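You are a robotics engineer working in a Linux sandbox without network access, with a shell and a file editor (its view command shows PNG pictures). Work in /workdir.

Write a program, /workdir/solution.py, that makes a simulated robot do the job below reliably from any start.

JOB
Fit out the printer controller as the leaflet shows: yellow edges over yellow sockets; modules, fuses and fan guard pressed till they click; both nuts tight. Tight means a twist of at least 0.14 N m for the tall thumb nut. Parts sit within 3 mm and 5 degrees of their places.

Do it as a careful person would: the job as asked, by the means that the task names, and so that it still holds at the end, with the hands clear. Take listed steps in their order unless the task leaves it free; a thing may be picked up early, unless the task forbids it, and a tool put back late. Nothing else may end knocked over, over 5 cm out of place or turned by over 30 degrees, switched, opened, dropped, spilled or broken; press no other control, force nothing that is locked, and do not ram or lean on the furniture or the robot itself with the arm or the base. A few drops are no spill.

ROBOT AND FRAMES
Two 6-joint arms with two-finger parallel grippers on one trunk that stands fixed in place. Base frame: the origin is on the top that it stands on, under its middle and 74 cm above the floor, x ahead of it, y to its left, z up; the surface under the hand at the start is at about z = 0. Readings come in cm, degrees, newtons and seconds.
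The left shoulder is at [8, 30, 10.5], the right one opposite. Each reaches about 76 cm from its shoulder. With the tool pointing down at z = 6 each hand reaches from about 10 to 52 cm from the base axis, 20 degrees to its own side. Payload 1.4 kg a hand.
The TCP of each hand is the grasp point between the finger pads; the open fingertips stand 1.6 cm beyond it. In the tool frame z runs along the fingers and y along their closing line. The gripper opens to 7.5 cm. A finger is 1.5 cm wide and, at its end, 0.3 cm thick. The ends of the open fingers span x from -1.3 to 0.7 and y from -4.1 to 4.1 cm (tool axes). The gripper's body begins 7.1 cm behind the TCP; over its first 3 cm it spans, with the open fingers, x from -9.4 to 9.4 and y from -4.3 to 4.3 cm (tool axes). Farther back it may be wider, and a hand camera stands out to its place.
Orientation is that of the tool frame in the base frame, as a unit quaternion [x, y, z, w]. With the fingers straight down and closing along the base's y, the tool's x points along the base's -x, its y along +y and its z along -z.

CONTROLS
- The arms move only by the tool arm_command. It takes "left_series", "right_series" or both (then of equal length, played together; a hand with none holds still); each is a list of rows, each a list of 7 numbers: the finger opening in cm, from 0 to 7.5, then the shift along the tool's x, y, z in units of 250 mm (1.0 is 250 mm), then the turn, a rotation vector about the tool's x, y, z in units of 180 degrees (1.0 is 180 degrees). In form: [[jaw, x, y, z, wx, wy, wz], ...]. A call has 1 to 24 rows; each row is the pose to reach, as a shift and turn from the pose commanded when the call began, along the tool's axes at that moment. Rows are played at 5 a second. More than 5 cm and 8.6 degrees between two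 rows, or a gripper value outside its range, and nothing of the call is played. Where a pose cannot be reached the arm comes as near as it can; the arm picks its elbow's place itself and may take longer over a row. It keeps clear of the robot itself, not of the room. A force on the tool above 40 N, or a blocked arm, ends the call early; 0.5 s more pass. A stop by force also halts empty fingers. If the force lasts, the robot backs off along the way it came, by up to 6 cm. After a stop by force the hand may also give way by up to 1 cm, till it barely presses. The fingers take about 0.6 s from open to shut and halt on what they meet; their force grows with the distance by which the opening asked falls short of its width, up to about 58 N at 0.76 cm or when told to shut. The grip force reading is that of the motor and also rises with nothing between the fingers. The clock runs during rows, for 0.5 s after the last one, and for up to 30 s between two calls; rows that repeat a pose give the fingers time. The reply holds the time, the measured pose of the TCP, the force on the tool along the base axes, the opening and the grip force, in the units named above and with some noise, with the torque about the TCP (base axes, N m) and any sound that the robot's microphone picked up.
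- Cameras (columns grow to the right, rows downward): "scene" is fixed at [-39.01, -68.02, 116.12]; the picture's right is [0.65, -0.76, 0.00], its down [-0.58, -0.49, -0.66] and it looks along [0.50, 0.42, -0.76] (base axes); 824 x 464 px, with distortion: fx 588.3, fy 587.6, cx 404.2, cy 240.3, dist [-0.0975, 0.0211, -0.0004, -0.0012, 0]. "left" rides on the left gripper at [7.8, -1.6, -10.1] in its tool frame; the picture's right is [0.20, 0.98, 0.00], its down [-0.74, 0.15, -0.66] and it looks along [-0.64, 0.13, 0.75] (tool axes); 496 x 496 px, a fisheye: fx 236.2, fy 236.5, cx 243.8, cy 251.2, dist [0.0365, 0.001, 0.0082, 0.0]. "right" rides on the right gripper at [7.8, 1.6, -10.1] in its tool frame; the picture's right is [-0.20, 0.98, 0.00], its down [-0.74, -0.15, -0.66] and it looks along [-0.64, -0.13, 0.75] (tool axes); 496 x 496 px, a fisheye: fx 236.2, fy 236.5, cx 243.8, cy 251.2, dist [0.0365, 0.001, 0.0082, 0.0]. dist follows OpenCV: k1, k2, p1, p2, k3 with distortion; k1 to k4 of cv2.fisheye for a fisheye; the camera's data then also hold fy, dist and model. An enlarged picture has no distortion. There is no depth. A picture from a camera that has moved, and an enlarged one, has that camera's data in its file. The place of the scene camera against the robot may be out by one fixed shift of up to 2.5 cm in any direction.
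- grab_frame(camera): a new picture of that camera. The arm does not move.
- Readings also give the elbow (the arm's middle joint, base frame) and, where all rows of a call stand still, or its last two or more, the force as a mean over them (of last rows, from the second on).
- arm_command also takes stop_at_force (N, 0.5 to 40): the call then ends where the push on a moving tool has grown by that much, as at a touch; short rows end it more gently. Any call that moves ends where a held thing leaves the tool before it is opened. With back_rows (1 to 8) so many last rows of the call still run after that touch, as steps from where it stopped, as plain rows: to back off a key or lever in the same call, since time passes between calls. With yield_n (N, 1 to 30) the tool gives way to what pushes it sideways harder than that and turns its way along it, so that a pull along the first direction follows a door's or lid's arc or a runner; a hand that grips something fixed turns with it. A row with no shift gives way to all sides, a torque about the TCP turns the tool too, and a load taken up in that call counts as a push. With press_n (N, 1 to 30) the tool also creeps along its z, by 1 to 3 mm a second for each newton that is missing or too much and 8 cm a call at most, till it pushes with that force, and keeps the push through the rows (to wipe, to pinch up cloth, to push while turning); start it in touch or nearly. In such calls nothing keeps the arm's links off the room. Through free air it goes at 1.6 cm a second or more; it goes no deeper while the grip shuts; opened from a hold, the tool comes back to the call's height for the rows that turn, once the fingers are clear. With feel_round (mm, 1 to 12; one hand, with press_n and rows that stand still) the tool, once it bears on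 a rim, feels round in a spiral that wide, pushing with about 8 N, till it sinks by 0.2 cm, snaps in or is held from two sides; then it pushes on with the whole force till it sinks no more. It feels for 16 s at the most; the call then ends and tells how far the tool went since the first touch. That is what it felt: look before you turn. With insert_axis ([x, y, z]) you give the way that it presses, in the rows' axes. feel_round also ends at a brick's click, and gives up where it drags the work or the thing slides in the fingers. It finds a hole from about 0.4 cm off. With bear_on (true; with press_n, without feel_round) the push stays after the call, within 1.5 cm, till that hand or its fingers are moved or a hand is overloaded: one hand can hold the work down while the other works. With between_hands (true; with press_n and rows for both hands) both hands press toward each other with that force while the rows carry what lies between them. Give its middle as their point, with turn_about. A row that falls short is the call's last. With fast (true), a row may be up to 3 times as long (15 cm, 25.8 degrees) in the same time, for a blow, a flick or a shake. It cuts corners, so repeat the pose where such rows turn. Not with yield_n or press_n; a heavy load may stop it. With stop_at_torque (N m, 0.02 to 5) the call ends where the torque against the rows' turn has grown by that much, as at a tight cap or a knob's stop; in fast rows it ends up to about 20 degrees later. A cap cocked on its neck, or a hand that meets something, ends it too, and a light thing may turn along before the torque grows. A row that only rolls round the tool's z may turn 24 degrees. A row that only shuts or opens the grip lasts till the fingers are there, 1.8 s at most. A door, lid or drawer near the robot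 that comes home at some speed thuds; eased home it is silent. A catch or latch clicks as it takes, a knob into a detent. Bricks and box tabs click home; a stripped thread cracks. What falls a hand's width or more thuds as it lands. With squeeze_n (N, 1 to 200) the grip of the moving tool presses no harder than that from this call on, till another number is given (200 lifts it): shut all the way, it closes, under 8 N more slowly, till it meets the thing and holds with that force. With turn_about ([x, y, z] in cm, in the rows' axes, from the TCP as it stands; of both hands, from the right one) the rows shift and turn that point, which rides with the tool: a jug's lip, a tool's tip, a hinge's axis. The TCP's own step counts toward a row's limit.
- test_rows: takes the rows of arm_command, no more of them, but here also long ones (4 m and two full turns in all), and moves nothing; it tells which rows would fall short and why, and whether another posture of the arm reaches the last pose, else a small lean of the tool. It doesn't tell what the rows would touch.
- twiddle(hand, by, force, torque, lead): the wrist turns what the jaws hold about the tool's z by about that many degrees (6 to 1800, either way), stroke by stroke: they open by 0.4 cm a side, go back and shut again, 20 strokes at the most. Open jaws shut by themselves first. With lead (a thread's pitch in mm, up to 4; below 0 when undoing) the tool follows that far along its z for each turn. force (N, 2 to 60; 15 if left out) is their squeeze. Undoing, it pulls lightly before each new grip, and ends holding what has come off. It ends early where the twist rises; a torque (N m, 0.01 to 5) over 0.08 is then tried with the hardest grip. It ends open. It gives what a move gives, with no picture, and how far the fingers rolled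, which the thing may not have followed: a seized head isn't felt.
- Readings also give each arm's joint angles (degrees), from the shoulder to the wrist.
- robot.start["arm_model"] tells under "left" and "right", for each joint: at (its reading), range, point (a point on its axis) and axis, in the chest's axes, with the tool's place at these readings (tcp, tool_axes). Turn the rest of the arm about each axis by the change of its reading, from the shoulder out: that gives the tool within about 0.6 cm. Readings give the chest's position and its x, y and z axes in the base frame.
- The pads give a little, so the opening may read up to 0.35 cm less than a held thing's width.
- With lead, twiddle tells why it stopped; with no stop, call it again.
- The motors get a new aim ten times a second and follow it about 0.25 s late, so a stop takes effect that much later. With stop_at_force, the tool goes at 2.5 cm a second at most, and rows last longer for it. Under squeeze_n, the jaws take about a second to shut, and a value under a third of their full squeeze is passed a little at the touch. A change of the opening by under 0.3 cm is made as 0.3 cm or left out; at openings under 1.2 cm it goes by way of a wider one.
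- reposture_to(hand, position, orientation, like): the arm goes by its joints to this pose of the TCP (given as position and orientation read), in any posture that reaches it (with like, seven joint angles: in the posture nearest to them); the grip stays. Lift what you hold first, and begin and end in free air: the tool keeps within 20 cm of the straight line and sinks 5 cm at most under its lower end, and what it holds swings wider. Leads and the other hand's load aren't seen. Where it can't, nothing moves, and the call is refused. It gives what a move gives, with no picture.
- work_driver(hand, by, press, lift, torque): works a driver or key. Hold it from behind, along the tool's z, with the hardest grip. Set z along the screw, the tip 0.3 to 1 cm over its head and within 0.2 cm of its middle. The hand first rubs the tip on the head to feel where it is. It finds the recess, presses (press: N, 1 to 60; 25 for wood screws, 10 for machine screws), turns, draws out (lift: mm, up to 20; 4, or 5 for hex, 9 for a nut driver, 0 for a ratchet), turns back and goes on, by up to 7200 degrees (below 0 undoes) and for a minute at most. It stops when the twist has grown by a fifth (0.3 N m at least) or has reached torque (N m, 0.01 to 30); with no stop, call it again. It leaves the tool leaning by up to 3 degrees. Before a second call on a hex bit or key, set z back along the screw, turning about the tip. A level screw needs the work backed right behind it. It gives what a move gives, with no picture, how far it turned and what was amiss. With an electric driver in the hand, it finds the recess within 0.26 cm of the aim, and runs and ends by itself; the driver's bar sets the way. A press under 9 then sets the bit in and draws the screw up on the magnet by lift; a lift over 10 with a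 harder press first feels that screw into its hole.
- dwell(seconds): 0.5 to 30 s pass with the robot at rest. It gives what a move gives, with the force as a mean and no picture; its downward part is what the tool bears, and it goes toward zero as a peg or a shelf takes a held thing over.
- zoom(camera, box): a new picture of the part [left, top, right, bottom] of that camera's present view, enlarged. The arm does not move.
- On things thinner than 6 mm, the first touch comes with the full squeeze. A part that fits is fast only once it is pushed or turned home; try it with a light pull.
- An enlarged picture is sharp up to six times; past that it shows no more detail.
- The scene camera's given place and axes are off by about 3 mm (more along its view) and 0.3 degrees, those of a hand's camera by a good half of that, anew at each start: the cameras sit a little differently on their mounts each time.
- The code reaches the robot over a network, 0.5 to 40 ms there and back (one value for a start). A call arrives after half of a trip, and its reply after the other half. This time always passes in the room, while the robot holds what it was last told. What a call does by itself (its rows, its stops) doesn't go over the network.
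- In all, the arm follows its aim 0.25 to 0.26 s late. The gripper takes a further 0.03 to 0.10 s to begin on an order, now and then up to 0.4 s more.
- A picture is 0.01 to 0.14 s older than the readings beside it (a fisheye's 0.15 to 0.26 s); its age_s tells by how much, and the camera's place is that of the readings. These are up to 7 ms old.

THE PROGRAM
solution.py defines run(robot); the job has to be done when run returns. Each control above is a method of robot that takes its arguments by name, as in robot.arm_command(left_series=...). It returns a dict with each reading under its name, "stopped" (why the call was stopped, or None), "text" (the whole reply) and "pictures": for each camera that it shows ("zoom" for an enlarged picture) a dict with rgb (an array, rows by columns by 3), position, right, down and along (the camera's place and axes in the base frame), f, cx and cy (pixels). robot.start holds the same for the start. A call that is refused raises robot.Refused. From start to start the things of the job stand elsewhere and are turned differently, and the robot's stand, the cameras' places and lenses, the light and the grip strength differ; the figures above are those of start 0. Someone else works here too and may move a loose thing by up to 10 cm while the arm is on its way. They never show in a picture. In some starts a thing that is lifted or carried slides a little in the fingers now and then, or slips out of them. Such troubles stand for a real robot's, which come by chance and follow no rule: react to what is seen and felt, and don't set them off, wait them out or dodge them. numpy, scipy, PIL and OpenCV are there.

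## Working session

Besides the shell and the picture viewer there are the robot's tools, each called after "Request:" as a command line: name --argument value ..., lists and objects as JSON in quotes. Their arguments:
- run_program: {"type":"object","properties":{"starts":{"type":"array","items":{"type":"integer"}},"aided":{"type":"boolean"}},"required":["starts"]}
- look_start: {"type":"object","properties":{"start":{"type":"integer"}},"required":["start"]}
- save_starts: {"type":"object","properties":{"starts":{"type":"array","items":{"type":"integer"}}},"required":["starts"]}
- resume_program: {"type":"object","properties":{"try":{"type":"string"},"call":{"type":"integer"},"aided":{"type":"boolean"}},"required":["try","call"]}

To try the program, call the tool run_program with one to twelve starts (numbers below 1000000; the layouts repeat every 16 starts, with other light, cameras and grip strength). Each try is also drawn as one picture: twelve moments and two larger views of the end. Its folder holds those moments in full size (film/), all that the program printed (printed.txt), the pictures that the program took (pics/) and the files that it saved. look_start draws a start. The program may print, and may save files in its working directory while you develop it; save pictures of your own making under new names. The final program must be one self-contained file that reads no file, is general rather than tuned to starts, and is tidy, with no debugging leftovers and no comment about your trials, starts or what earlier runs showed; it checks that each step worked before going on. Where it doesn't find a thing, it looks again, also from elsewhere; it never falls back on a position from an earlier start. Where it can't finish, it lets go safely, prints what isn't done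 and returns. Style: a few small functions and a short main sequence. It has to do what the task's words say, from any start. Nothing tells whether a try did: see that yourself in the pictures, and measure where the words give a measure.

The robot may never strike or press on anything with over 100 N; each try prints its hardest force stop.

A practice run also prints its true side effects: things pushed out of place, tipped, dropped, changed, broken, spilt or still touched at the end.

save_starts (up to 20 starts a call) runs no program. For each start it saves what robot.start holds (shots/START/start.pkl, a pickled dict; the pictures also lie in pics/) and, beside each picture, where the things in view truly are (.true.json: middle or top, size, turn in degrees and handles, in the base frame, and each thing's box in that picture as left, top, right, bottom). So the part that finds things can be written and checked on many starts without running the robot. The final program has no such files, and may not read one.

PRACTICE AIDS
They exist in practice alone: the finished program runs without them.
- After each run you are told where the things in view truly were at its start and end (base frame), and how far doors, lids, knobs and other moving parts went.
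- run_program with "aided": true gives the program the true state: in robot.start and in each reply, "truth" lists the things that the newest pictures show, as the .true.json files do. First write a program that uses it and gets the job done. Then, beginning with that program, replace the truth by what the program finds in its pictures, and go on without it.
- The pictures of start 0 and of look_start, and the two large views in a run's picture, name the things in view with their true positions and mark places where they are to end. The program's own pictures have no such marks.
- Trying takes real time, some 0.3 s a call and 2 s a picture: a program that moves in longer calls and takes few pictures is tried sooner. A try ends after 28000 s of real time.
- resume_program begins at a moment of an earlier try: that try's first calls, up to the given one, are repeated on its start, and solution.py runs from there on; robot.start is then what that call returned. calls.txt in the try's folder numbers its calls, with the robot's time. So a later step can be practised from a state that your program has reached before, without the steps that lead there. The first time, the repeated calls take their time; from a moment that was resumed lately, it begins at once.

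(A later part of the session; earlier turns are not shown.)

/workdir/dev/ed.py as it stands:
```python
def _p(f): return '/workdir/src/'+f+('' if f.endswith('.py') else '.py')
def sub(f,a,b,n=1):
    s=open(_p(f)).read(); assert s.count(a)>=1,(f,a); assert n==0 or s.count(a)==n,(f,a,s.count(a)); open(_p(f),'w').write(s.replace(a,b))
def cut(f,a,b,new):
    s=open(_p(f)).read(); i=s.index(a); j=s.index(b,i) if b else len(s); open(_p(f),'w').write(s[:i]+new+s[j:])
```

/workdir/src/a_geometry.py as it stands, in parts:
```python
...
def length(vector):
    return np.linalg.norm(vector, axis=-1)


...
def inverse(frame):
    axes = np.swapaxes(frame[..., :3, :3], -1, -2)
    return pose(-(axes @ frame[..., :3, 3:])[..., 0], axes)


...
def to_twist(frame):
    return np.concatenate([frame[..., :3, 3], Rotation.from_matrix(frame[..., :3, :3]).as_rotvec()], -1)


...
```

```bash
cd /workdir; cat src/a_geometry.py; cat src/l_grasps.py
```

```text
import contextlib
import copy
import functools
import itertools
import re
from dataclasses import dataclass

import cv2
import numpy as np
from scipy.optimize import least_squares
from scipy.spatial import ConvexHull
from scipy.spatial.transform import Rotation

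# ---------------------------------------------------------------- poses (4 x 4, or stacks of them; cm, degrees)

X, Y, Z = np.eye(3)


def pose(position=(0, 0, 0), axes=np.eye(3)):
    position, axes = np.asarray(position, float), np.asarray(axes, float)
    result = np.zeros(np.broadcast_shapes(position.shape[:-1], axes.shape[:-2]) + (4, 4))
    result[..., :3, :3], result[..., :3, 3], result[..., 3, 3] = axes, position, 1
    return result


def length(vector):
    return np.linalg.norm(vector, axis=-1)


def unit(vector):
    return np.asarray(vector, float) / np.maximum(length(vector), 1e-12)[..., None]


def turn(axis, degrees, centre=(0, 0, 0)):
    """The turn about an axis through the centre."""
    x, y, z = unit(axis)
    cross, angle = np.array([[0, -z, y], [z, 0, -x], [-y, x, 0]]), np.radians(degrees)[..., None, None]
    axes = np.eye(3) + np.sin(angle) * cross + (1 - np.cos(angle)) * (cross @ cross)
    return pose(centre - axes @ np.asarray(centre, float), axes)


def inverse(frame):
    axes = np.swapaxes(frame[..., :3, :3], -1, -2)
    return pose(-(axes @ frame[..., :3, 3:])[..., 0], axes)


def moved(frame, points):
    """Points given in a frame, as seen from outside it; a stack of frames gives a stack of results."""
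    points = np.asarray(points, float)
    origin = frame[..., :3, 3] if points.ndim == 1 else frame[..., None, :3, 3]
    return points @ np.swapaxes(frame[..., :3, :3], -1, -2) + origin


def from_twist(twist):
    """The pose for a shift and a rotation vector in radians."""
    return pose(twist[:3], cv2.Rodrigues(np.array(twist[3:], float))[0])


def to_twist(frame):
    return np.concatenate([frame[..., :3, 3], Rotation.from_matrix(frame[..., :3, :3]).as_rotvec()], -1)


def apart(first, second):
    """Distance and angle between two poses."""
    twist = to_twist(inverse(first) @ second)
    return length(twist[..., :3]), np.degrees(length(twist[..., 3:]))


def between(first, second, share):
    return first @ from_twist(share * to_twist(inverse(first) @ second))


def angle_between(first, second):
    return np.degrees(np.arccos(np.clip((unit(first) * unit(second)).sum(-1), -1, 1)))


def swing(axis, first, second):
    """The angle about the axis that takes the first direction towards the second."""
    flat = (first * second).sum(-1) - (first @ axis) * (second @ axis)
    return np.degrees(np.arctan2(np.cross(first, second) @ axis, flat))


def turn_onto(first, second, centre):
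    """The least turn about a centre that takes one direction to another."""
    return turn(np.cross(first, second), angle_between(first, second), centre)


def frame_along(z_axis, x_hint, position=(0, 0, 0)):
    y_axis = unit(np.cross(z_axis, x_hint))
    z_axis = np.broadcast_to(unit(z_axis), y_axis.shape)
    return pose(position, np.stack([np.cross(y_axis, z_axis), y_axis, z_axis], -1))
# ---------------------------------------------------------------- ways to hold a part
# A grasp is the tool's pose in the part's frame.

PITCHES, SPARE, EDGE = (0, 12, -12, 24, -24, 36, -36), 0.7, 0.58  # degrees; cm beside a part; half a fingertip's width
REACH_SLACK, STEEPEST = 4, 44  # degrees: left to each joint; of a hand's lean over the bench
PASSING, SHIFTING = 4, 30  # the costs of a pass from hand to hand, and of laying a part down to pick it anew


@dataclass
class Grasps:
    frames: np.ndarray
    widths: np.ndarray
    costs: np.ndarray

    def __getitem__(self, among):
        return Grasps(self.frames[among], self.widths[among], self.costs[among])

    def __add__(self, other):
        return Grasps(*(np.concatenate(pair) for pair in zip(vars(self).values(), vars(other).values())))

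    def plus(self, costs):
        """Those that further costs leave possible, the cheapest first."""
        costs = self.costs + costs
        return Grasps(self.frames, self.widths, costs)[np.argsort(costs)[: np.isfinite(costs).sum()]]


def gathered(entries):
    return Grasps(*map(np.array, zip(*entries)))


@functools.cache
def top_grasps(kind):
    height, *widths = kind.top
    return gathered((pose((*kind.shape.centre[:2], height + rise + EDGE * abs(np.sin(np.radians(pitch))))) @ turn(Z, yaw) @ DOWN
                     @ turn(Y, pitch) @ pose(-TIP * Z), widths[1 - round(yaw / 90) % 2], (pitch / 17) ** 2 + 8 * rise)
                    for yaw in range(0, 360, 30 if kind is NUT else 90) for pitch in PITCHES for rise in kind.rises)


@functools.cache
def side_grasps(kind):
    """The fingers reach in from a side of the part, or from under it; or they only take it by its ends, to shift it."""
    edge, *widths = kind.side
    entries = []
    for quarter, pitch, flip in itertools.product(range(4), PITCHES, (0, 180)):
        level = turn(Z, 90 * quarter) @ frame_along(-Y, Z)
        depth, width = widths[1 - quarter % 2], widths[quarter % 2]
        tool = turn(Z, flip) @ pose((0, 0, min(depth / 2, 0.6) - TIP))
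        entries.append((pose((*kind.shape.centre[:2], edge - EDGE)) @ level @ turn(Y, pitch) @ tool, width, (pitch / 25) ** 2))
        if not flip:
            entries.append((pose((*kind.shape.centre[:2], edge)) @ turn(Z, 90 * quarter) @ turn(Y, pitch) @ pose(-TIP * Z), depth, 2 + (pitch / 17) ** 2))
        if depth < 1 or kind.shape.radius < 1.8:
            entries.append((pose(kind.shape.centre) @ level @ turn(Z, 90) @ turn(Y, pitch) @ tool, kind.shape.sizes[2], 3 + (pitch / 25) ** 2))
    return gathered(entries)


def shifting_grasps(bench, kind, frame, count=1500):
    """Nips from all sides, which only serve to get a part out of a corner."""
    corners, centre, random = moved(frame, kind.shape.corners), middle(kind, frame), bench.random.uniform
    headings, leans, off_middle = turn(Z, random(0, 360, count)) @ DOWN, random(-60, 60, count).clip(-43, 43), random(-1, 1, count)
    along = 0.7 * np.sin(np.radians(leans)) + 0.4 * off_middle * np.maximum(np.ptp(corners @ headings[:, :3, 0].T, axis=0) - 0.8, 0)
    heights = max(centre[2] - 0.4, corners[:, 2].min()) + EDGE * abs(np.sin(np.radians(leans)))
    tips = centre * (1, 1, 0) + np.outer(heights, Z) + along[:, None] * headings[:, :3, 0]
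    closing = abs(headings[:, :3, 1] @ frame[:3, :3])
    if kind is NUT:
        closing[:, :2] = length(closing[:, :2])[:, None]
    askew = np.degrees(np.arccos(closing.max(1).clip(0, 1)))
    return Grasps(inverse(frame) @ pose(tips) @ headings @ turn(Y, leans) @ pose(-TIP * Z),
                  kind.shape.sizes[closing.argmax(1)] + askew / 100, SHIFTING + 6 + (askew / 12) ** 2 + 2 * off_middle ** 2)


def barred(possible):
    return np.where(possible, 0, np.inf)


def strain(bench, arm, tools, opening=None):
    """The cost of poses that take the joints near their limits, there or on the way down to them."""
    slack = np.min([arm.slack(poses) for poses in (tools, tools @ pose(-3 * Z), bench.raised(arm, tools @ pose(-3 * Z), opening))], 0)
    return barred(slack > REACH_SLACK) + 8 / np.maximum(slack, 1)


def fitting_costs(bench, arm, kind, place, grasps):
    """For each grasp: the cost of fitting the part with it, and the pose that the part then gets."""
    goals = bench.board @ pose(place) @ kind.symmetries
    tools = goals[:, None] @ grasps.frames
    lean = angle_between(grasps.frames[:, :3, 2], -Z)
    costs = strain(bench, arm, tools, 3) + barred((lean < kind.most_lean) & (arm.slack(pose((kind.entry + 2) * Z) @ tools) > REACH_SLACK))
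    if kind is NUT:  # the farther the wrist can roll from there, the better
        free = np.cumprod([np.roll(arm.slack(tools) > REACH_SLACK, k, 0) for k in range(13)], 0).sum(0)
        costs += barred(free > 3) + (13 - free) / 1.5 + abs(arm.chain.roll(arm.solve(tools)) + 90) / 30
    costs, shape = np.where(np.isnan(costs), np.inf, costs), board_shape(bench)
    best = costs.argmin(0)
    costs = costs.min(0)
    for k in np.flatnonzero(np.isfinite(costs)):
        spheres = np.concatenate([arm.hand_spheres(grasps.widths[k] + spare) for spare in (-0.1, 0.5)])
        room = shape.clearance(moved(inverse(bench.board) @ tools[best[k], k], spheres[:, :3])) - spheres[:, 3]
        costs[k] += barred(room.min() > -0.05 and room[spheres[:, 3] > 0].min() > 1)
    return costs, goals[best]


def fitting_grasps(bench, arm, kind, place):
    grasps = top_grasps(kind)
    return grasps.plus(fitting_costs(bench, arm, kind, place, grasps)[0])


def hidden_share(obstacles, eye, kind, frame):
    """How much of a part is hidden from an eye."""
    points = moved(frame, kind.shape.points[:: len(kind.shape.points) // 40])
    return np.mean(obstacles.cast(eye, points - eye)[0] < 1)


def passing_costs(giver, kind, grasp, width, takes):
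    """The cost of taking the part with each of some grasps while the giver has it in a grasp of its own. The hands also
    have to pass each other as one comes and the other goes."""
    hand = Shape(placed(grasp, giver.hand_solids(width) + fingers(round(width + 1, 1)).solids), 99)
    costs = []
    for frame, wide in zip(takes.frames, takes.widths):
        spheres = np.concatenate([giver.other.hand_spheres(wide + spare) for spare in (0, 2 * SPARE)])
        shifts = np.outer((0, -2.5, -5, 0, 0), frame[:3, 2]) + np.outer((0, 0, 0, 2.5, 5), grasp[:3, 2])
        rooms = (hand.clearance(moved(pose(shifts) @ frame, spheres[:, :3])) - spheres[:, 3]).min(1)
        room = (rooms - (0, 0.15, 0.5, 0, 0)).min()
        hidden = hidden_share(hand, moved(frame, giver.other.mount[:3, 3] - 2 * Z), kind, np.eye(4))
        costs.append(barred(room > 0.05) + 0.3 / (0.1 + max(room, 0)) + 6 * hidden ** 2)
    return np.array(costs)


def useful_grasps(bench, arm, kind, place):
    """All grasps, each with the cost of what has to follow it: fitting, passing on, or laying down elsewhere."""
    grasps = top_grasps(kind) + side_grasps(kind) if kind.side else top_grasps(kind)
    takes = fitting_grasps(bench, arm.other, kind, place)[:10]
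    costs = np.minimum(fitting_costs(bench, arm, kind, place, grasps)[0], SHIFTING)
    for k in np.flatnonzero(angle_between(grasps.frames[:, :3, 2], -Z) > 60):
        passing = takes.costs + passing_costs(arm, kind, grasps.frames[k], grasps.widths[k], takes)
        costs[k] = min(costs[k], PASSING + passing.min(initial=np.inf))
    return grasps.plus(costs)


def picking_poses(kind, frame, grasps, most_lean=180):
    """Poses of the tool for a part that lies in some pose: the fingers are level and stay above the ground.
    Also how far that leaves them from where the grasps would have them (cm, degrees)."""
    tools = frame[..., None, :, :] @ grasps.frames
    tips, closing = moved(tools, TIP * Z), tools[..., :3, 1]
    across = unit(closing * (1, 1, 0) + 1e-9 * X)
    ahead = np.cross(across, Z)
    lean = np.arctan2((tools[..., :3, 2] * ahead).sum(-1), -tools[..., 2, 2]).clip(*np.radians((-most_lean, most_lean)))[..., None]
    along = np.sin(lean) * ahead - np.cos(lean) * Z
    level = frame_along(along, np.cross(across, along), tips - TIP * along)
    heights = moved(frame, kind.shape.corners)[..., 2]
    ground = heights.min(-1) + np.clip(0.5 * np.ptp(heights, axis=-1) - 0.4, -0.1, 0.3)
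    sunk = np.maximum(ground[..., None] - moved(level, fingers(3.0).corners)[..., 2].min(-1), 0)
    return pose(sunk[..., None] * Z) @ level, sunk, angle_between(closing, across)


def picking_costs(bench, arm, kind, frame, grasps):
    """The cost of each grasp for a part that lies in some pose (or in each of several), by the arm's reach and by
    what has failed there."""
    tools, sunk, skew = picking_poses(kind, frame, grasps)
    steep = angle_between(tools[..., :3, 2], -Z)
    failures = sum((distances < 2.5) & (angles < 25) for distances, angles in (apart(tools, miss) for miss in bench.misses))
    return (strain(bench, arm, tools, 3) + barred((steep < STEEPEST) & (skew < (46 if kind is NUT else 36)) & (sunk < 0.9))
            + (skew / 20) ** 2 * (kind is not NUT) + 4 * sunk ** 2 + (steep / 25) ** 2 + 7 * failures)


def picking_pose(bench, kind, frame, grasp, most_lean=180):
    """The tool's pose for one grasp, raised if the fingers would meet higher ground beside the part; also by how much."""
    tool = picking_poses(kind, frame, grasp, most_lean)[0][0]
    points = moved(tool, np.concatenate([finger_points(round(grasp.widths[0] + spare, 1))[:, :3] for spare in (0, 2 * SPARE)]))
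    levels = bench.chart.at(bench.chart.colours["level"], points)
    rise = (levels + 0.15 - points[:, 2])[levels > moved(frame, kind.shape.corners)[:, 2].min() + 0.25].max(initial=0)
    return pose(rise * Z) @ tool, rise


def reaching_costs(bench, arm, tools, opening):
    """The cost of poses, and of those above them, by how near they take the arm to the fixtures and to the robot itself."""
    postures = arm.solve(np.stack([tools, bench.raised(arm, tools @ pose(-3 * Z), opening)]))
    fixed = bench.fixtures(-9, tools[0, :3, 3]) + arm.other.link_solids(arm.other.motors)[:1]
    gaps, room = bench.gaps(arm, postures, fixed, opening).min(0), bench.own_room(arm, postures).min(0)
    return barred((gaps > 0.6) & (room > 1)) + 3 * np.maximum(3 - gaps, 0) + 2 * np.maximum(4 - room, 0)


def crowding_cost(bench, arm, kind, frame, grasp, heights):
    """The cost of a grasp by what stands in the way of the hand and of its camera, and by how little it gets of the part."""
    tool, rise = picking_pose(bench, kind, frame, grasp)
    centres, radii = arm.spheres(arm.solve(pose(-rise * Z) @ tool), min(grasp.widths[0] + 2 * SPARE, WIDEST))
    centres, radii = centres[7:], radii[7:]
    lows = centres[:, 2] + rise - radii
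    sight = np.linspace(middle(kind, frame) - 0.6 * Z, moved(tool, arm.mount[:3, 3] - 2 * Z), 30)[3:]
    clash, hidden = (np.maximum(bench.chart.at(heights, points) - levels, 0).max() for points, levels in ((centres, lows), (sight, sight[:, 2])))
    points = moved(inverse(tool) @ frame, kind.shape.points)
    bite = np.minimum(TIP - points[:, 2], EDGE - abs(points[:, 0])).max()
    return barred(lows[radii > 0].min() > 0.8) + 4 * clash + 12 * hidden + 5 * rise + 150 * max(0.33 - bite, 0)


def picking_grasps(bench, arm, kind, frame, grasps):
    """The best of the grasps that can pick a part where it lies, the very best first."""
    grasps = grasps.plus(picking_costs(bench, arm, kind, frame, grasps))
    if not len(grasps.costs):
        return grasps
    grasps = grasps.plus(reaching_costs(bench, arm, picking_poses(kind, frame, grasps)[0], min(grasps.widths.max() + 2 * SPARE, WIDEST)))[:500]
    heights, costs = bench.chart.heights(middle(kind, frame), kind.shape.radius + 0.8), np.full(len(grasps.costs), np.inf)
    for k, cost in enumerate(grasps.costs):
        if cost < (grasps.costs + costs).min():
            costs[k] = crowding_cost(bench, arm, kind, frame, grasps[[k]], heights)
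    return grasps.plus(costs)
```

```bash
cd /workdir/dev; python - <<'EOF'
from ed import *
sub('a_geometry', '''    twist = to_twist(inverse(first) @ second)
    return length(twist[..., :3]), np.degrees(length(twist[..., 3:]))''', '''    cosine = ((first[..., :3, :3] * second[..., :3, :3]).sum((-1, -2)) - 1) / 2
    return length(first[..., :3, 3] - second[..., :3, 3]), np.degrees(np.arccos(np.clip(cosine, -1, 1)))''')
EOF
cd ..; cat src/m_handling.py src/o_main.py
```

```text
# ---------------------------------------------------------------- picking up, passing on and laying down

def squared(kind, held):
    """How a part sits between the fingers once they have turned it square and pushed it to their middle."""
    closing = held[1, :3]
    face = np.eye(3)[abs(closing).argmax()] * np.sign(closing)
    face = held[:3, :3] @ (unit(closing * (1, 1, 0)) if kind is NUT and not face[2] else face)
    centre = middle(kind, held)
    return pose(-centre[1] * Y) @ turn_onto(face, Y, centre) @ held


def let_go(arm, spare=SPARE):
    arm.load = None
    arm.grip(arm.gap + 0.3 + 2 * spare)


def look_in_hand(bench, arm):
    """Finds out how the load sits between the fingers, if need be before another background. What is edge-on between
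    them can't be judged from there, and what can't be seen is taken to be as it was."""
    kind = arm.load
    for _ in range(3 * (arm.gap > 0.6)):
        view = arm.close_view(middle(kind, arm.part), 1.2 * kind.shape.radius + 0.6)
        try:
            arm.held = inverse(arm.tool) @ follow(view, kind, tilted(kind, arm.part, arm.tool[:3, 1], 14, 2), 0.7)
            return
        except Setback:
            tools = bench.viewpoints(arm, arm.tool[:3, 3] * (1, 1, 0), (24, 36))
            bench.go_to_best(arm, tools, abs(bench.effort(arm, tools) - 1.5))


def close_in(arm, kind, frame, aim, locate):
    """Brings the open fingers about a part, looking at it on the way. Aim gives the tool's pose for the part's, and
    locate gives the part's pose from a picture and a guess."""
    for back in (1.8, 1.8, 1.8, 0):
        view = arm.close_view(middle(kind, frame), 1.2 * kind.shape.radius + 1.5)
        before, frame = frame, locate(view, frame)
        if apart(before, frame)[1] > 35:
            raise Setback("a part lies otherwise than it seemed")
        tool = aim(frame)
        if length((moved(inverse(tool), moved(arm.tool, TIP * Z)))[:2]) < 0.25 and apart(arm.tool, tool)[0] < 2.4 or not back:
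            break
        arm.slide(tool @ pose(-back * Z))
    arm.settle(tool, 0.12, 2)
    return frame


def take_hold(arm, kind, frame, width, aim, locate):
    """Closes in on a part and shuts the fingers on it; where they shut on nothing, they reach a little further.
    Where that fails too, the hand is open and drawn back."""
    opening = arm.opening
    try:
        frame = close_in(arm, kind, frame, aim, locate)
        further = pose(0.2 * (unit(middle(kind, frame) - (arm.tool @ arm.mount)[:3, 3]) + arm.tool[:3, 2]))
        tool = aim(frame)
        arm.grip(0)
        for _ in range(2):
            if arm.gap < EMPTY:
                frame, tool = further @ frame, further @ tool
                arm.grip(opening)
                arm.settle(tool, 0.12, 2)
                arm.grip(0)
        if not max(width - 0.7, EMPTY) < arm.gap < width + 0.9:
            raise Setback("the fingers didn't meet a part")
    except Setback:
        arm.grip(opening)
        arm.back_off(4)
        raise
    arm.load, arm.held = kind, squared(kind, inverse(arm.tool) @ frame)


def pick_up(bench, kind, options):
    """Finds a part and lifts it with the arm and grasp that serve best. That grasp then counts as a little worse, and
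    as missed till the part is off the ground."""
    arm, frame = find(bench, kind)
    choices = [(each, picking_grasps(bench, each, kind, frame, options[each] + shifting_grasps(bench, kind, frame))) for each in bench.arms]
    arm, grasps = min(choices, key=lambda choice: choice[1].costs.min(initial=np.inf) - 0.5 * (choice[0] is arm))
    if not len(grasps.costs):
        raise Setback("a part lies out of reach")
    grasp = grasps[:1]
    options[arm] = options[arm].plus(3.0 * (apart(options[arm].frames, grasp.frames[0])[1] < 15))
    lean = angle_between(picking_poses(kind, frame, grasp)[0][0, :3, 2], -Z)

    def aim(seen):
        return picking_pose(bench, kind, seen, grasp, max(lean, 30))[0]

    def locate(view, guess):
        return grounded(bench, kind, view.eye, follow(view, kind, tilted(kind, guess, Z, 12, 1), 1.5, True))

    bench.misses.append(aim(frame))
    bench.make_room(arm, aim(frame))
    arm.opening = min(grasp.widths[0] + 2 * SPARE, WIDEST)
    bench.travel(arm, aim(frame) @ pose(-3 * Z))
    take_hold(arm, kind, frame, grasp.widths[0], aim, locate)
    bench.chart.clear(middle(kind, arm.part), kind.shape.radius + 1.2)
    bench.forget(middle(kind, arm.part))
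    arm.back_off(3.5)
    bench.misses.pop()
    return arm


def meeting_places(bench, giver, takes, count=8000):
    """Poses of a held part in mid-air, with the number of a grasp for the other hand, the handiest first."""
    taker = giver.other
    frames = pose(bench.random.uniform((16, -24, 9), (44, 24, 20), (count, 3)), Rotation.random(count, rng=bench.random).as_matrix())
    frames = frames[giver.slack(frames @ inverse(giver.held)) > 8]
    gives, tools = frames @ inverse(giver.held), frames[:, None] @ takes.frames
    slack = np.minimum(taker.slack(tools), taker.slack(tools @ pose(-5 * Z)))
    slack = np.minimum(slack, np.minimum(giver.slack(gives), giver.slack(gives @ pose(-5 * Z)))[:, None])
    over_board = np.maximum(16 - length(frames[:, :2, 3] - bench.board[:2, 3]), 0)
    costs = takes.costs + barred(slack > 7) + 30 / np.maximum(slack, 1) + (frames[:, 2, 3] / 5 + over_board / 5 + bench.effort(giver, gives) / 2)[:, None]
    for number, k in zip(*np.unravel_index(np.argsort(costs, axis=None)[: min(np.isfinite(costs).sum(), 150)], costs.shape)):
        giving, taking = giver.solve(gives[number]), taker.solve(tools[number, k] @ pose(np.outer((0, -5), Z)))
        fixed = bench.fixtures(CRUISE - 1)
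        if (bench.gaps(giver, giving, fixed + taker.link_solids(taking[0])) > 1 and not bench.folded(giver, giving)
                and bench.gaps(taker, taking, fixed + giver.link_solids(giving), 3).min() > 1 and not bench.folded(taker, taking).any()):
            yield frames[number], k


def hand_over(bench, giver, place):
    """Passes the load to the other hand, in a grasp to fit it with; False where there is none."""
    kind, taker = giver.load, giver.other
    takes = fitting_grasps(bench, taker, kind, place)
    takes = takes.plus(passing_costs(giver, kind, inverse(giver.held), giver.gap + 0.15, takes) + bench.random.uniform(0, 0.5, len(takes.costs)))[:8]
    frame, k = next(meeting_places(bench, giver, takes), (None, None))
    if frame is None:
        return False

    def locate(view, guess):
        """The giver knows better how the part is turned, and about as well how far away it is."""
        seen = follow(view, kind, tilted(kind, guess, giver.tool[:3, 1], 12, 1), 1.2)
        ray, shift = unit(middle(kind, seen) - view.eye), middle(kind, seen) - middle(kind, giver.part)
        attitude = between(giver.part, seen, 0.3 if apart(giver.part, seen)[1] < 35 else 1)
        return pose(middle(kind, seen) - middle(kind, attitude) + ray * (0.1 - 0.5 * shift @ ray)) @ attitude

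    bench.make_room(giver, frame @ inverse(giver.held))
    bench.travel(giver, frame @ inverse(giver.held))
    look_in_hand(bench, giver)
    taker.opening = takes.widths[k] + 2 * SPARE
    bench.travel(taker, giver.part @ takes.frames[k] @ pose(-4.5 * Z))
    take_hold(taker, kind, giver.part, takes.widths[k], lambda seen: seen @ takes.frames[k], locate)
    let_go(giver, 0.4)
    giver.back_off(5)
    return True


def laying_places(bench, arm, options, count=900):
    """Poses on open ground in which an arm can lay its load, and what they cost; the handiest to pick it from first."""
    kind, room = arm.load, bench.chart.room()
    points = bench.random.uniform((14, -52, 0), (47, 52, 0), (20 * count, 3))
    points = points[np.argsort(-np.minimum(bench.chart.at(room, points), kind.shape.radius + 3), kind="stable")[:count]]
    level = inverse(frame_along(np.array([X, Y, Z, -X, -Y, -Z]), (0.6, 0.5, 0.4)))
    attitude = level[(level @ inverse(arm.held))[:, 2, 2].argmin()]
    frames = pose(points) @ turn(Z, bench.random.uniform(0, 360, count)) @ attitude @ pose(-kind.shape.centre)
    frames = pose(-moved(frames, kind.shape.corners)[..., 2].min(-1)[:, None] * Z) @ frames
    frames = frames[np.isfinite(strain(bench, arm, frames @ inverse(arm.held)))]
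    tools, centres, further = frames @ inverse(arm.held), middle(kind, frames), []
    for each in bench.arms:
        grasps = options[each][angle_between((attitude @ options[each].frames)[:, :3, 2], -Z) < STEEPEST][:24]
        further.append((grasps.costs + picking_costs(bench, each, kind, frames, grasps)).min(-1, initial=2 * SHIFTING))
    costs = (strain(bench, arm, tools) + bench.effort(arm, tools) / 3 + length(centres - 25 * X) / 10
             + 3 * np.maximum(kind.shape.radius + 3 - bench.chart.at(room, centres), 0)
             + barred((bench.gaps(arm, arm.solve(tools), bench.fixtures(-1.5)) > 0.5) & ~bench.folded(arm, arm.solve(tools))))
    order = np.argsort(costs + np.min(further, 0))[: np.isfinite(costs).sum()]
    return frames[order], costs[order]


def lay_down(bench, arm, options):
    """Lays the load where it can be picked better. The fingers open by degrees, so that it doesn't roll."""
    kind, (frames, costs) = arm.load, laying_places(bench, arm, options)
    if not len(frames):
        raise Setback("there is nowhere to lay a part")
    picking = [min(picking_grasps(bench, each, kind, frame, options[each]).costs.min(initial=2 * SHIFTING) for each in bench.arms) for frame in frames[:12]]
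    tool = frames[np.argmin(costs[:12] + picking)] @ inverse(arm.held)
    bench.make_room(arm, tool)
    bench.travel(arm, pose(1.8 * Z) @ tool)
    arm.press(-Z, 1.5, 14)
    bench.note(np.r_[middle(kind, arm.part)[:2], 0.6], kind)
    let_go(arm, 0.05)
    let_go(arm, 0.4)
    arm.back_off(3)


def fetch(bench, kind, place, options):
    """Ends with an arm that holds a part so that it can fit it; gives that arm and the pose for the part."""
    for _ in range(7):
        arm = next((arm for arm in bench.arms if arm.load), None) or pick_up(bench, kind, options)
        look_in_hand(bench, arm)
        costs, goals = fitting_costs(bench, arm, kind, place, gathered([(inverse(arm.held), arm.gap + 0.15, 0)]))
        if np.isfinite(costs[0]):
            return arm, goals[0]
        if not hand_over(bench, arm, place):
            lay_down(bench, arm, options)
    raise Setback("a part can't be taken the right way")
# ---------------------------------------------------------------- the job

def take_stock(bench):
    """A part that has slipped out is to be looked for under the hand that had it, and no empty hand stays shut."""
    for arm in bench.arms:
        if arm.load:
            try:
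                arm.grip(0)
            except Setback:
                bench.note(np.r_[middle(arm.load, arm.part)[:2], 0.6], arm.load)
                arm.load = None
        if not arm.load and not arm.opening:
            let_go(arm)


def persist(bench, action, tries):
    """Does something, and takes it up again after each setback."""
    for _ in range(tries - 1):
        try:
            return action()
        except Setback:
            take_stock(bench)
    return action()


def do_step(bench, kind, place):
    options = {arm: useful_grasps(bench, arm, kind, place) for arm in bench.arms}
    persist(bench, lambda: Fitting(bench, *fetch(bench, kind, place, options)).carry_out(), 20)
    bench.fitted.append((kind, place))
    bench.chart.mark(board_shape(bench), bench.board, bench.leaflet)


def clear_hands(bench):
    """Lays down what is still held, and takes both hands away from the work."""
    take_stock(bench)
    for arm in bench.arms:
        with contextlib.suppress(Setback):
            if arm.load:
                persist(bench, lambda: arm.load and lay_down(bench, arm, {each: top_grasps(arm.load) for each in bench.arms}), 3)
            persist(bench, lambda: bench.park(arm), 3)


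def run(robot):
    bench = Bench(robot)
    try:
        first_look(bench, robot.start["pictures"])
        persist(bench, lambda: get_bearings(bench), 3)
        for kind, place in STEPS:
            do_step(bench, kind, place)
    except (Setback, DeadEnd) as trouble:
        print(f"Stopped, as {trouble}. Not fitted:", ", ".join(kind.name for kind, _ in STEPS[len(bench.fitted):]))
    clear_hands(bench)
```

```bash
cd /workdir; cat dev/sm; cat dev/lg; ls runs | tail -14; W=700 dev/sm 027 | cut -c1-900
```

```text
#!/usr/bin/env python
"""sm RUN... : one line per run of steps and setbacks"""
import sys,re,glob
for run in [r.split('/')[-1] for a in sys.argv[1:] for r in sorted(glob.glob('/workdir/runs/'+a+'*'))]:
    out=[];last=None;stack=[]
    for l in open('/workdir/runs/%s/log.txt'%run):
        m=re.match(r'\s*(\d+)\s+[\d.]+ ( *)(.*)',l)
        if not m: continue
        c,t=m[1],m[3].strip()
        if t.startswith('STEP'): out.append('| S%s@%s'%(t.split()[1],c))
        elif t.startswith('SETBACK') and (c,t)!=last: last=(c,t); out.append('%s:%s;'%(c,re.sub(r"\b(a|the|part|is|has|of|be|to|it|its)\b ?",'',t[8:])[:26].strip()))
        elif re.match('lay_down|chart_anew|REFUSED|Traceback',t): out.append('%s:%s'%(c,t[:5]))
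        elif 'heard:' in t and not re.search('heard: (snap|click)$',t): out.append('%s:%s'%(c,t.split('heard:')[1][:12]))
    print(run,' '.join(out)[:int(__import__('os').environ.get('W',1100))])
#!/usr/bin/env python
"""lg RUN from to [level 0..3 | regex to keep] [width]"""
import sys,re
run,a,b=sys.argv[1],int(sys.argv[2]),int(sys.argv[3]); lv=sys.argv[4] if len(sys.argv)>4 else '1'; w=int(sys.argv[5]) if len(sys.argv)>5 else 130
keep={'0':r'STEP|SETBACK|REFUSED|stopped|Error|^\d+ (lay_down|chart_anew|note_)|heard: (?!snap)'}
keep['1']=keep['0']+r'|miss|= identify|^\d+ (inspect|hand_over|screw)|heard|feel|torque'
keep['2']=r'^\d+ (?!= (find|inspect|close_in|pick_up|fetch|hand_over)|find|close_in|pick_up|look_in|identify|park|~|fetch|carry)'
keep['3']=r'^\d+ (?!= (find|inspect|pick_up|fetch|hand_over)|find|close_in|pick_up|identify|park|fetch|carry)'
last=''
for l in open('/workdir/runs/%s/log.txt'%run):
    m=re.match(r'\s*(\d+)\s+[\d.]+\s+(.*)',l)
    if not m or not a<=int(m[1])<=b: continue
    l=m[1]+' '+m[2]
    for x,y in ((r' +',' '),(r'\b0\.(\d)',r'.\1'),(r' x\([^)]*\)',''),(r' cpu [\d.]+',''),('; the commanded pose is now.*',''),(' share ',' '),(r'\. arm ',''),(r' n \d+>','>'),(' jaw ',' j'),(' gap ',' g'),(' grip ',' f'),(r"['{}:]",''),('axis driver','drv'),('thumb nut','nut'),(r'\[ ','['),(r' \]',']'),(' views ',' v')): l=re.sub(x,y,l)
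    if lv in '01': l=re.sub(' held .*| z\\(.*','',l)
    if re.search(keep.get(lv,lv).replace('heard:','heard'),l) and l!=last: print(l[:w].rstrip()); last=l
026_start61
026_start63
027_start64
027_start65
027_start67
027_start68
027_start72
027_start73
027_start74
027_start75
027_start76
027_start77
027_start78
027_start79
027_start64 31:chart | S0@56 69:lay_d | S1@123 | S2@173 | S3@237 | S4@342 | S5@396 | S6@449 551:doesn't go in; 553:lay_d | S7@597 | S8@647 666:fingers didn't meet; 684:fingers didn't meet; 706:fingers didn't meet; 724:fingers didn't meet; 739:fingers didn't meet; 758:fingers didn't meet; 771:lay_d 771:Trace
027_start65 24:chart | S0@42 | S1@147 | S2@200 233: thud | stop 233:slipped out; | S3@295 | S4@354 | S5@416 485: snap | stop | S6@492 543: snap | stop | S7@550 566:lay_d | S8@628 676: snap | stop | S9@683 | S10@716 730:lay_d | S11@895 912:lay_d 915:slipped out; | S12@1078 | S13@1199 1229: snap | stop
027_start67 30:chart | S0@55 | S1@110 | S2@184 | S3@236 | S4@299 | S5@353 406: snap | stop | S6@413 419:out sight; 421:out sight; | S7@467 | S8@529 589: snap | stop | S9@596 | S10@651 | S11@805 819:lay_d 819:Trace
027_start68 32:chart | S0@55 68:lay_d | S1@131 149:no clear way; | S2@198 | S3@276 307:chart 352:lay_d 428: snap | stop | S4@435 490: snap | stop | S5@497 578: snap | stop | S6@585 601:lay_d 638: snap | stop | S7@645 756:out sight; 774:out sight; 780:out sight; 786:out sight; 792:out sight; 798:out sight; 805:out sight; 812:out sight; 818:out sight; 825:out sight; 832:out sight; 838:out sight; 844:out sight; 849:out sight; 854:out sight; 860:out sight; 866:out sight; 872:out sight; 878:out sight; 884:out sight; 886:lay_d
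027_start72 26:chart | S0@47 | S1@119 | S2@206 | S3@258 | S4@308 341:lay_d | S5@401 424:lay_d | S6@486 | S7@521 541:fingers didn't meet; | S8@597 717: snap | stop | S9@724 | S10@768 782:lay_d 782:Trace
027_start73 32:chart | S0@55 67:lay_d 87: thud | stop 87:slipped out; | S1@149 | S2@202 245: snap | stop | S3@252 261:arm can't make move; 263:arm can't make move; | S4@324 353: thud | stop 353:slipped out; | S5@443 471:stopped in row 4 (right ha; 474:stopped in row 3 (right ha; 492: snap | stop | S6@499 513:lay_d 513:Trace
027_start74 23:chart | S0@45 74:lay_d | S1@136 | S2@203 | S3@269 | S4@343 | S5@499 510:out sight; 512:out sight; | S6@579 622: snap | stop | S7@629 696: snap | stop | S8@703 725:fingers didn't meet; 749:fingers didn't meet; 764:chart 809:chart 839:lies out reach; 842:lies out reach; 845:lies out reach; 866:chart 898:lies out reach; 901:lies out reach; 904:lies out reach; 907:lies out reach; 910:lies out reach; 941:chart 1000:chart
027_start75 24:chart | S0@47 | S1@114 | S2@205 236:chart 296:chart 329:out sight; 331:out sight; 368:lay_d 368:Trace
027_start76 29:chart | S0@54 72:no clear way; | S1@117 | S2@195 201:out sight; 203:out sight; | S3@278 | S4@341 356:lay_d 356:Trace
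027_start77 26:chart | S0@53 | S1@136 143:out sight; 145:out sight; 172:lay_d 172:Trace
027_start78 24:chart | S0@46 | S1@107 | S2@161 | S3@226 254:chart 297:lay_d | S4@351 | S5@394 | S6@451 467:lay_d 503: snap | stop | S7@510 568:out sight; 575:out sight; 581:out sight; 587:out sight; 593:out sight; 599:out sight; 605:out sight; 611:out sight; 617:turned in fingers; 623:out sight; 629:out sight; 635:out sight; 641:out sight; 647:turned in fingers; 648:lay_d 693:chart 749: thud 750:slipped out; | S8@841 845:chart 893:lay_d 945: snap | stop | S9@952 961:arm can't make move; 962:arm can't make move; 970:arm can't make move; 972:arm can't make move; | S10@1026 1040:lay_d 1040:Trace
027_start79 31:chart | S0@56 78:no clear way; | S1@123 137:lay_d | S2@201 | S3@250 296:out sight; 332:arm can't make move; 355:arm can't make move; 357:lay_d | S4@399 | S5@465 511: snap | stop | S6@518 | S7@564 603: snap | stop | S8@610 | S9@661 | S10@708 712:lies out reach; 715:lies out reach; 718:lies out reach; 733:lies out reach; 736:lies out reach; 760:out sight; 762:out sight; 799:chart 837:lies out reach; 841:lies out reach; | S11@1003 1022:lay_d 1022:Trace
```

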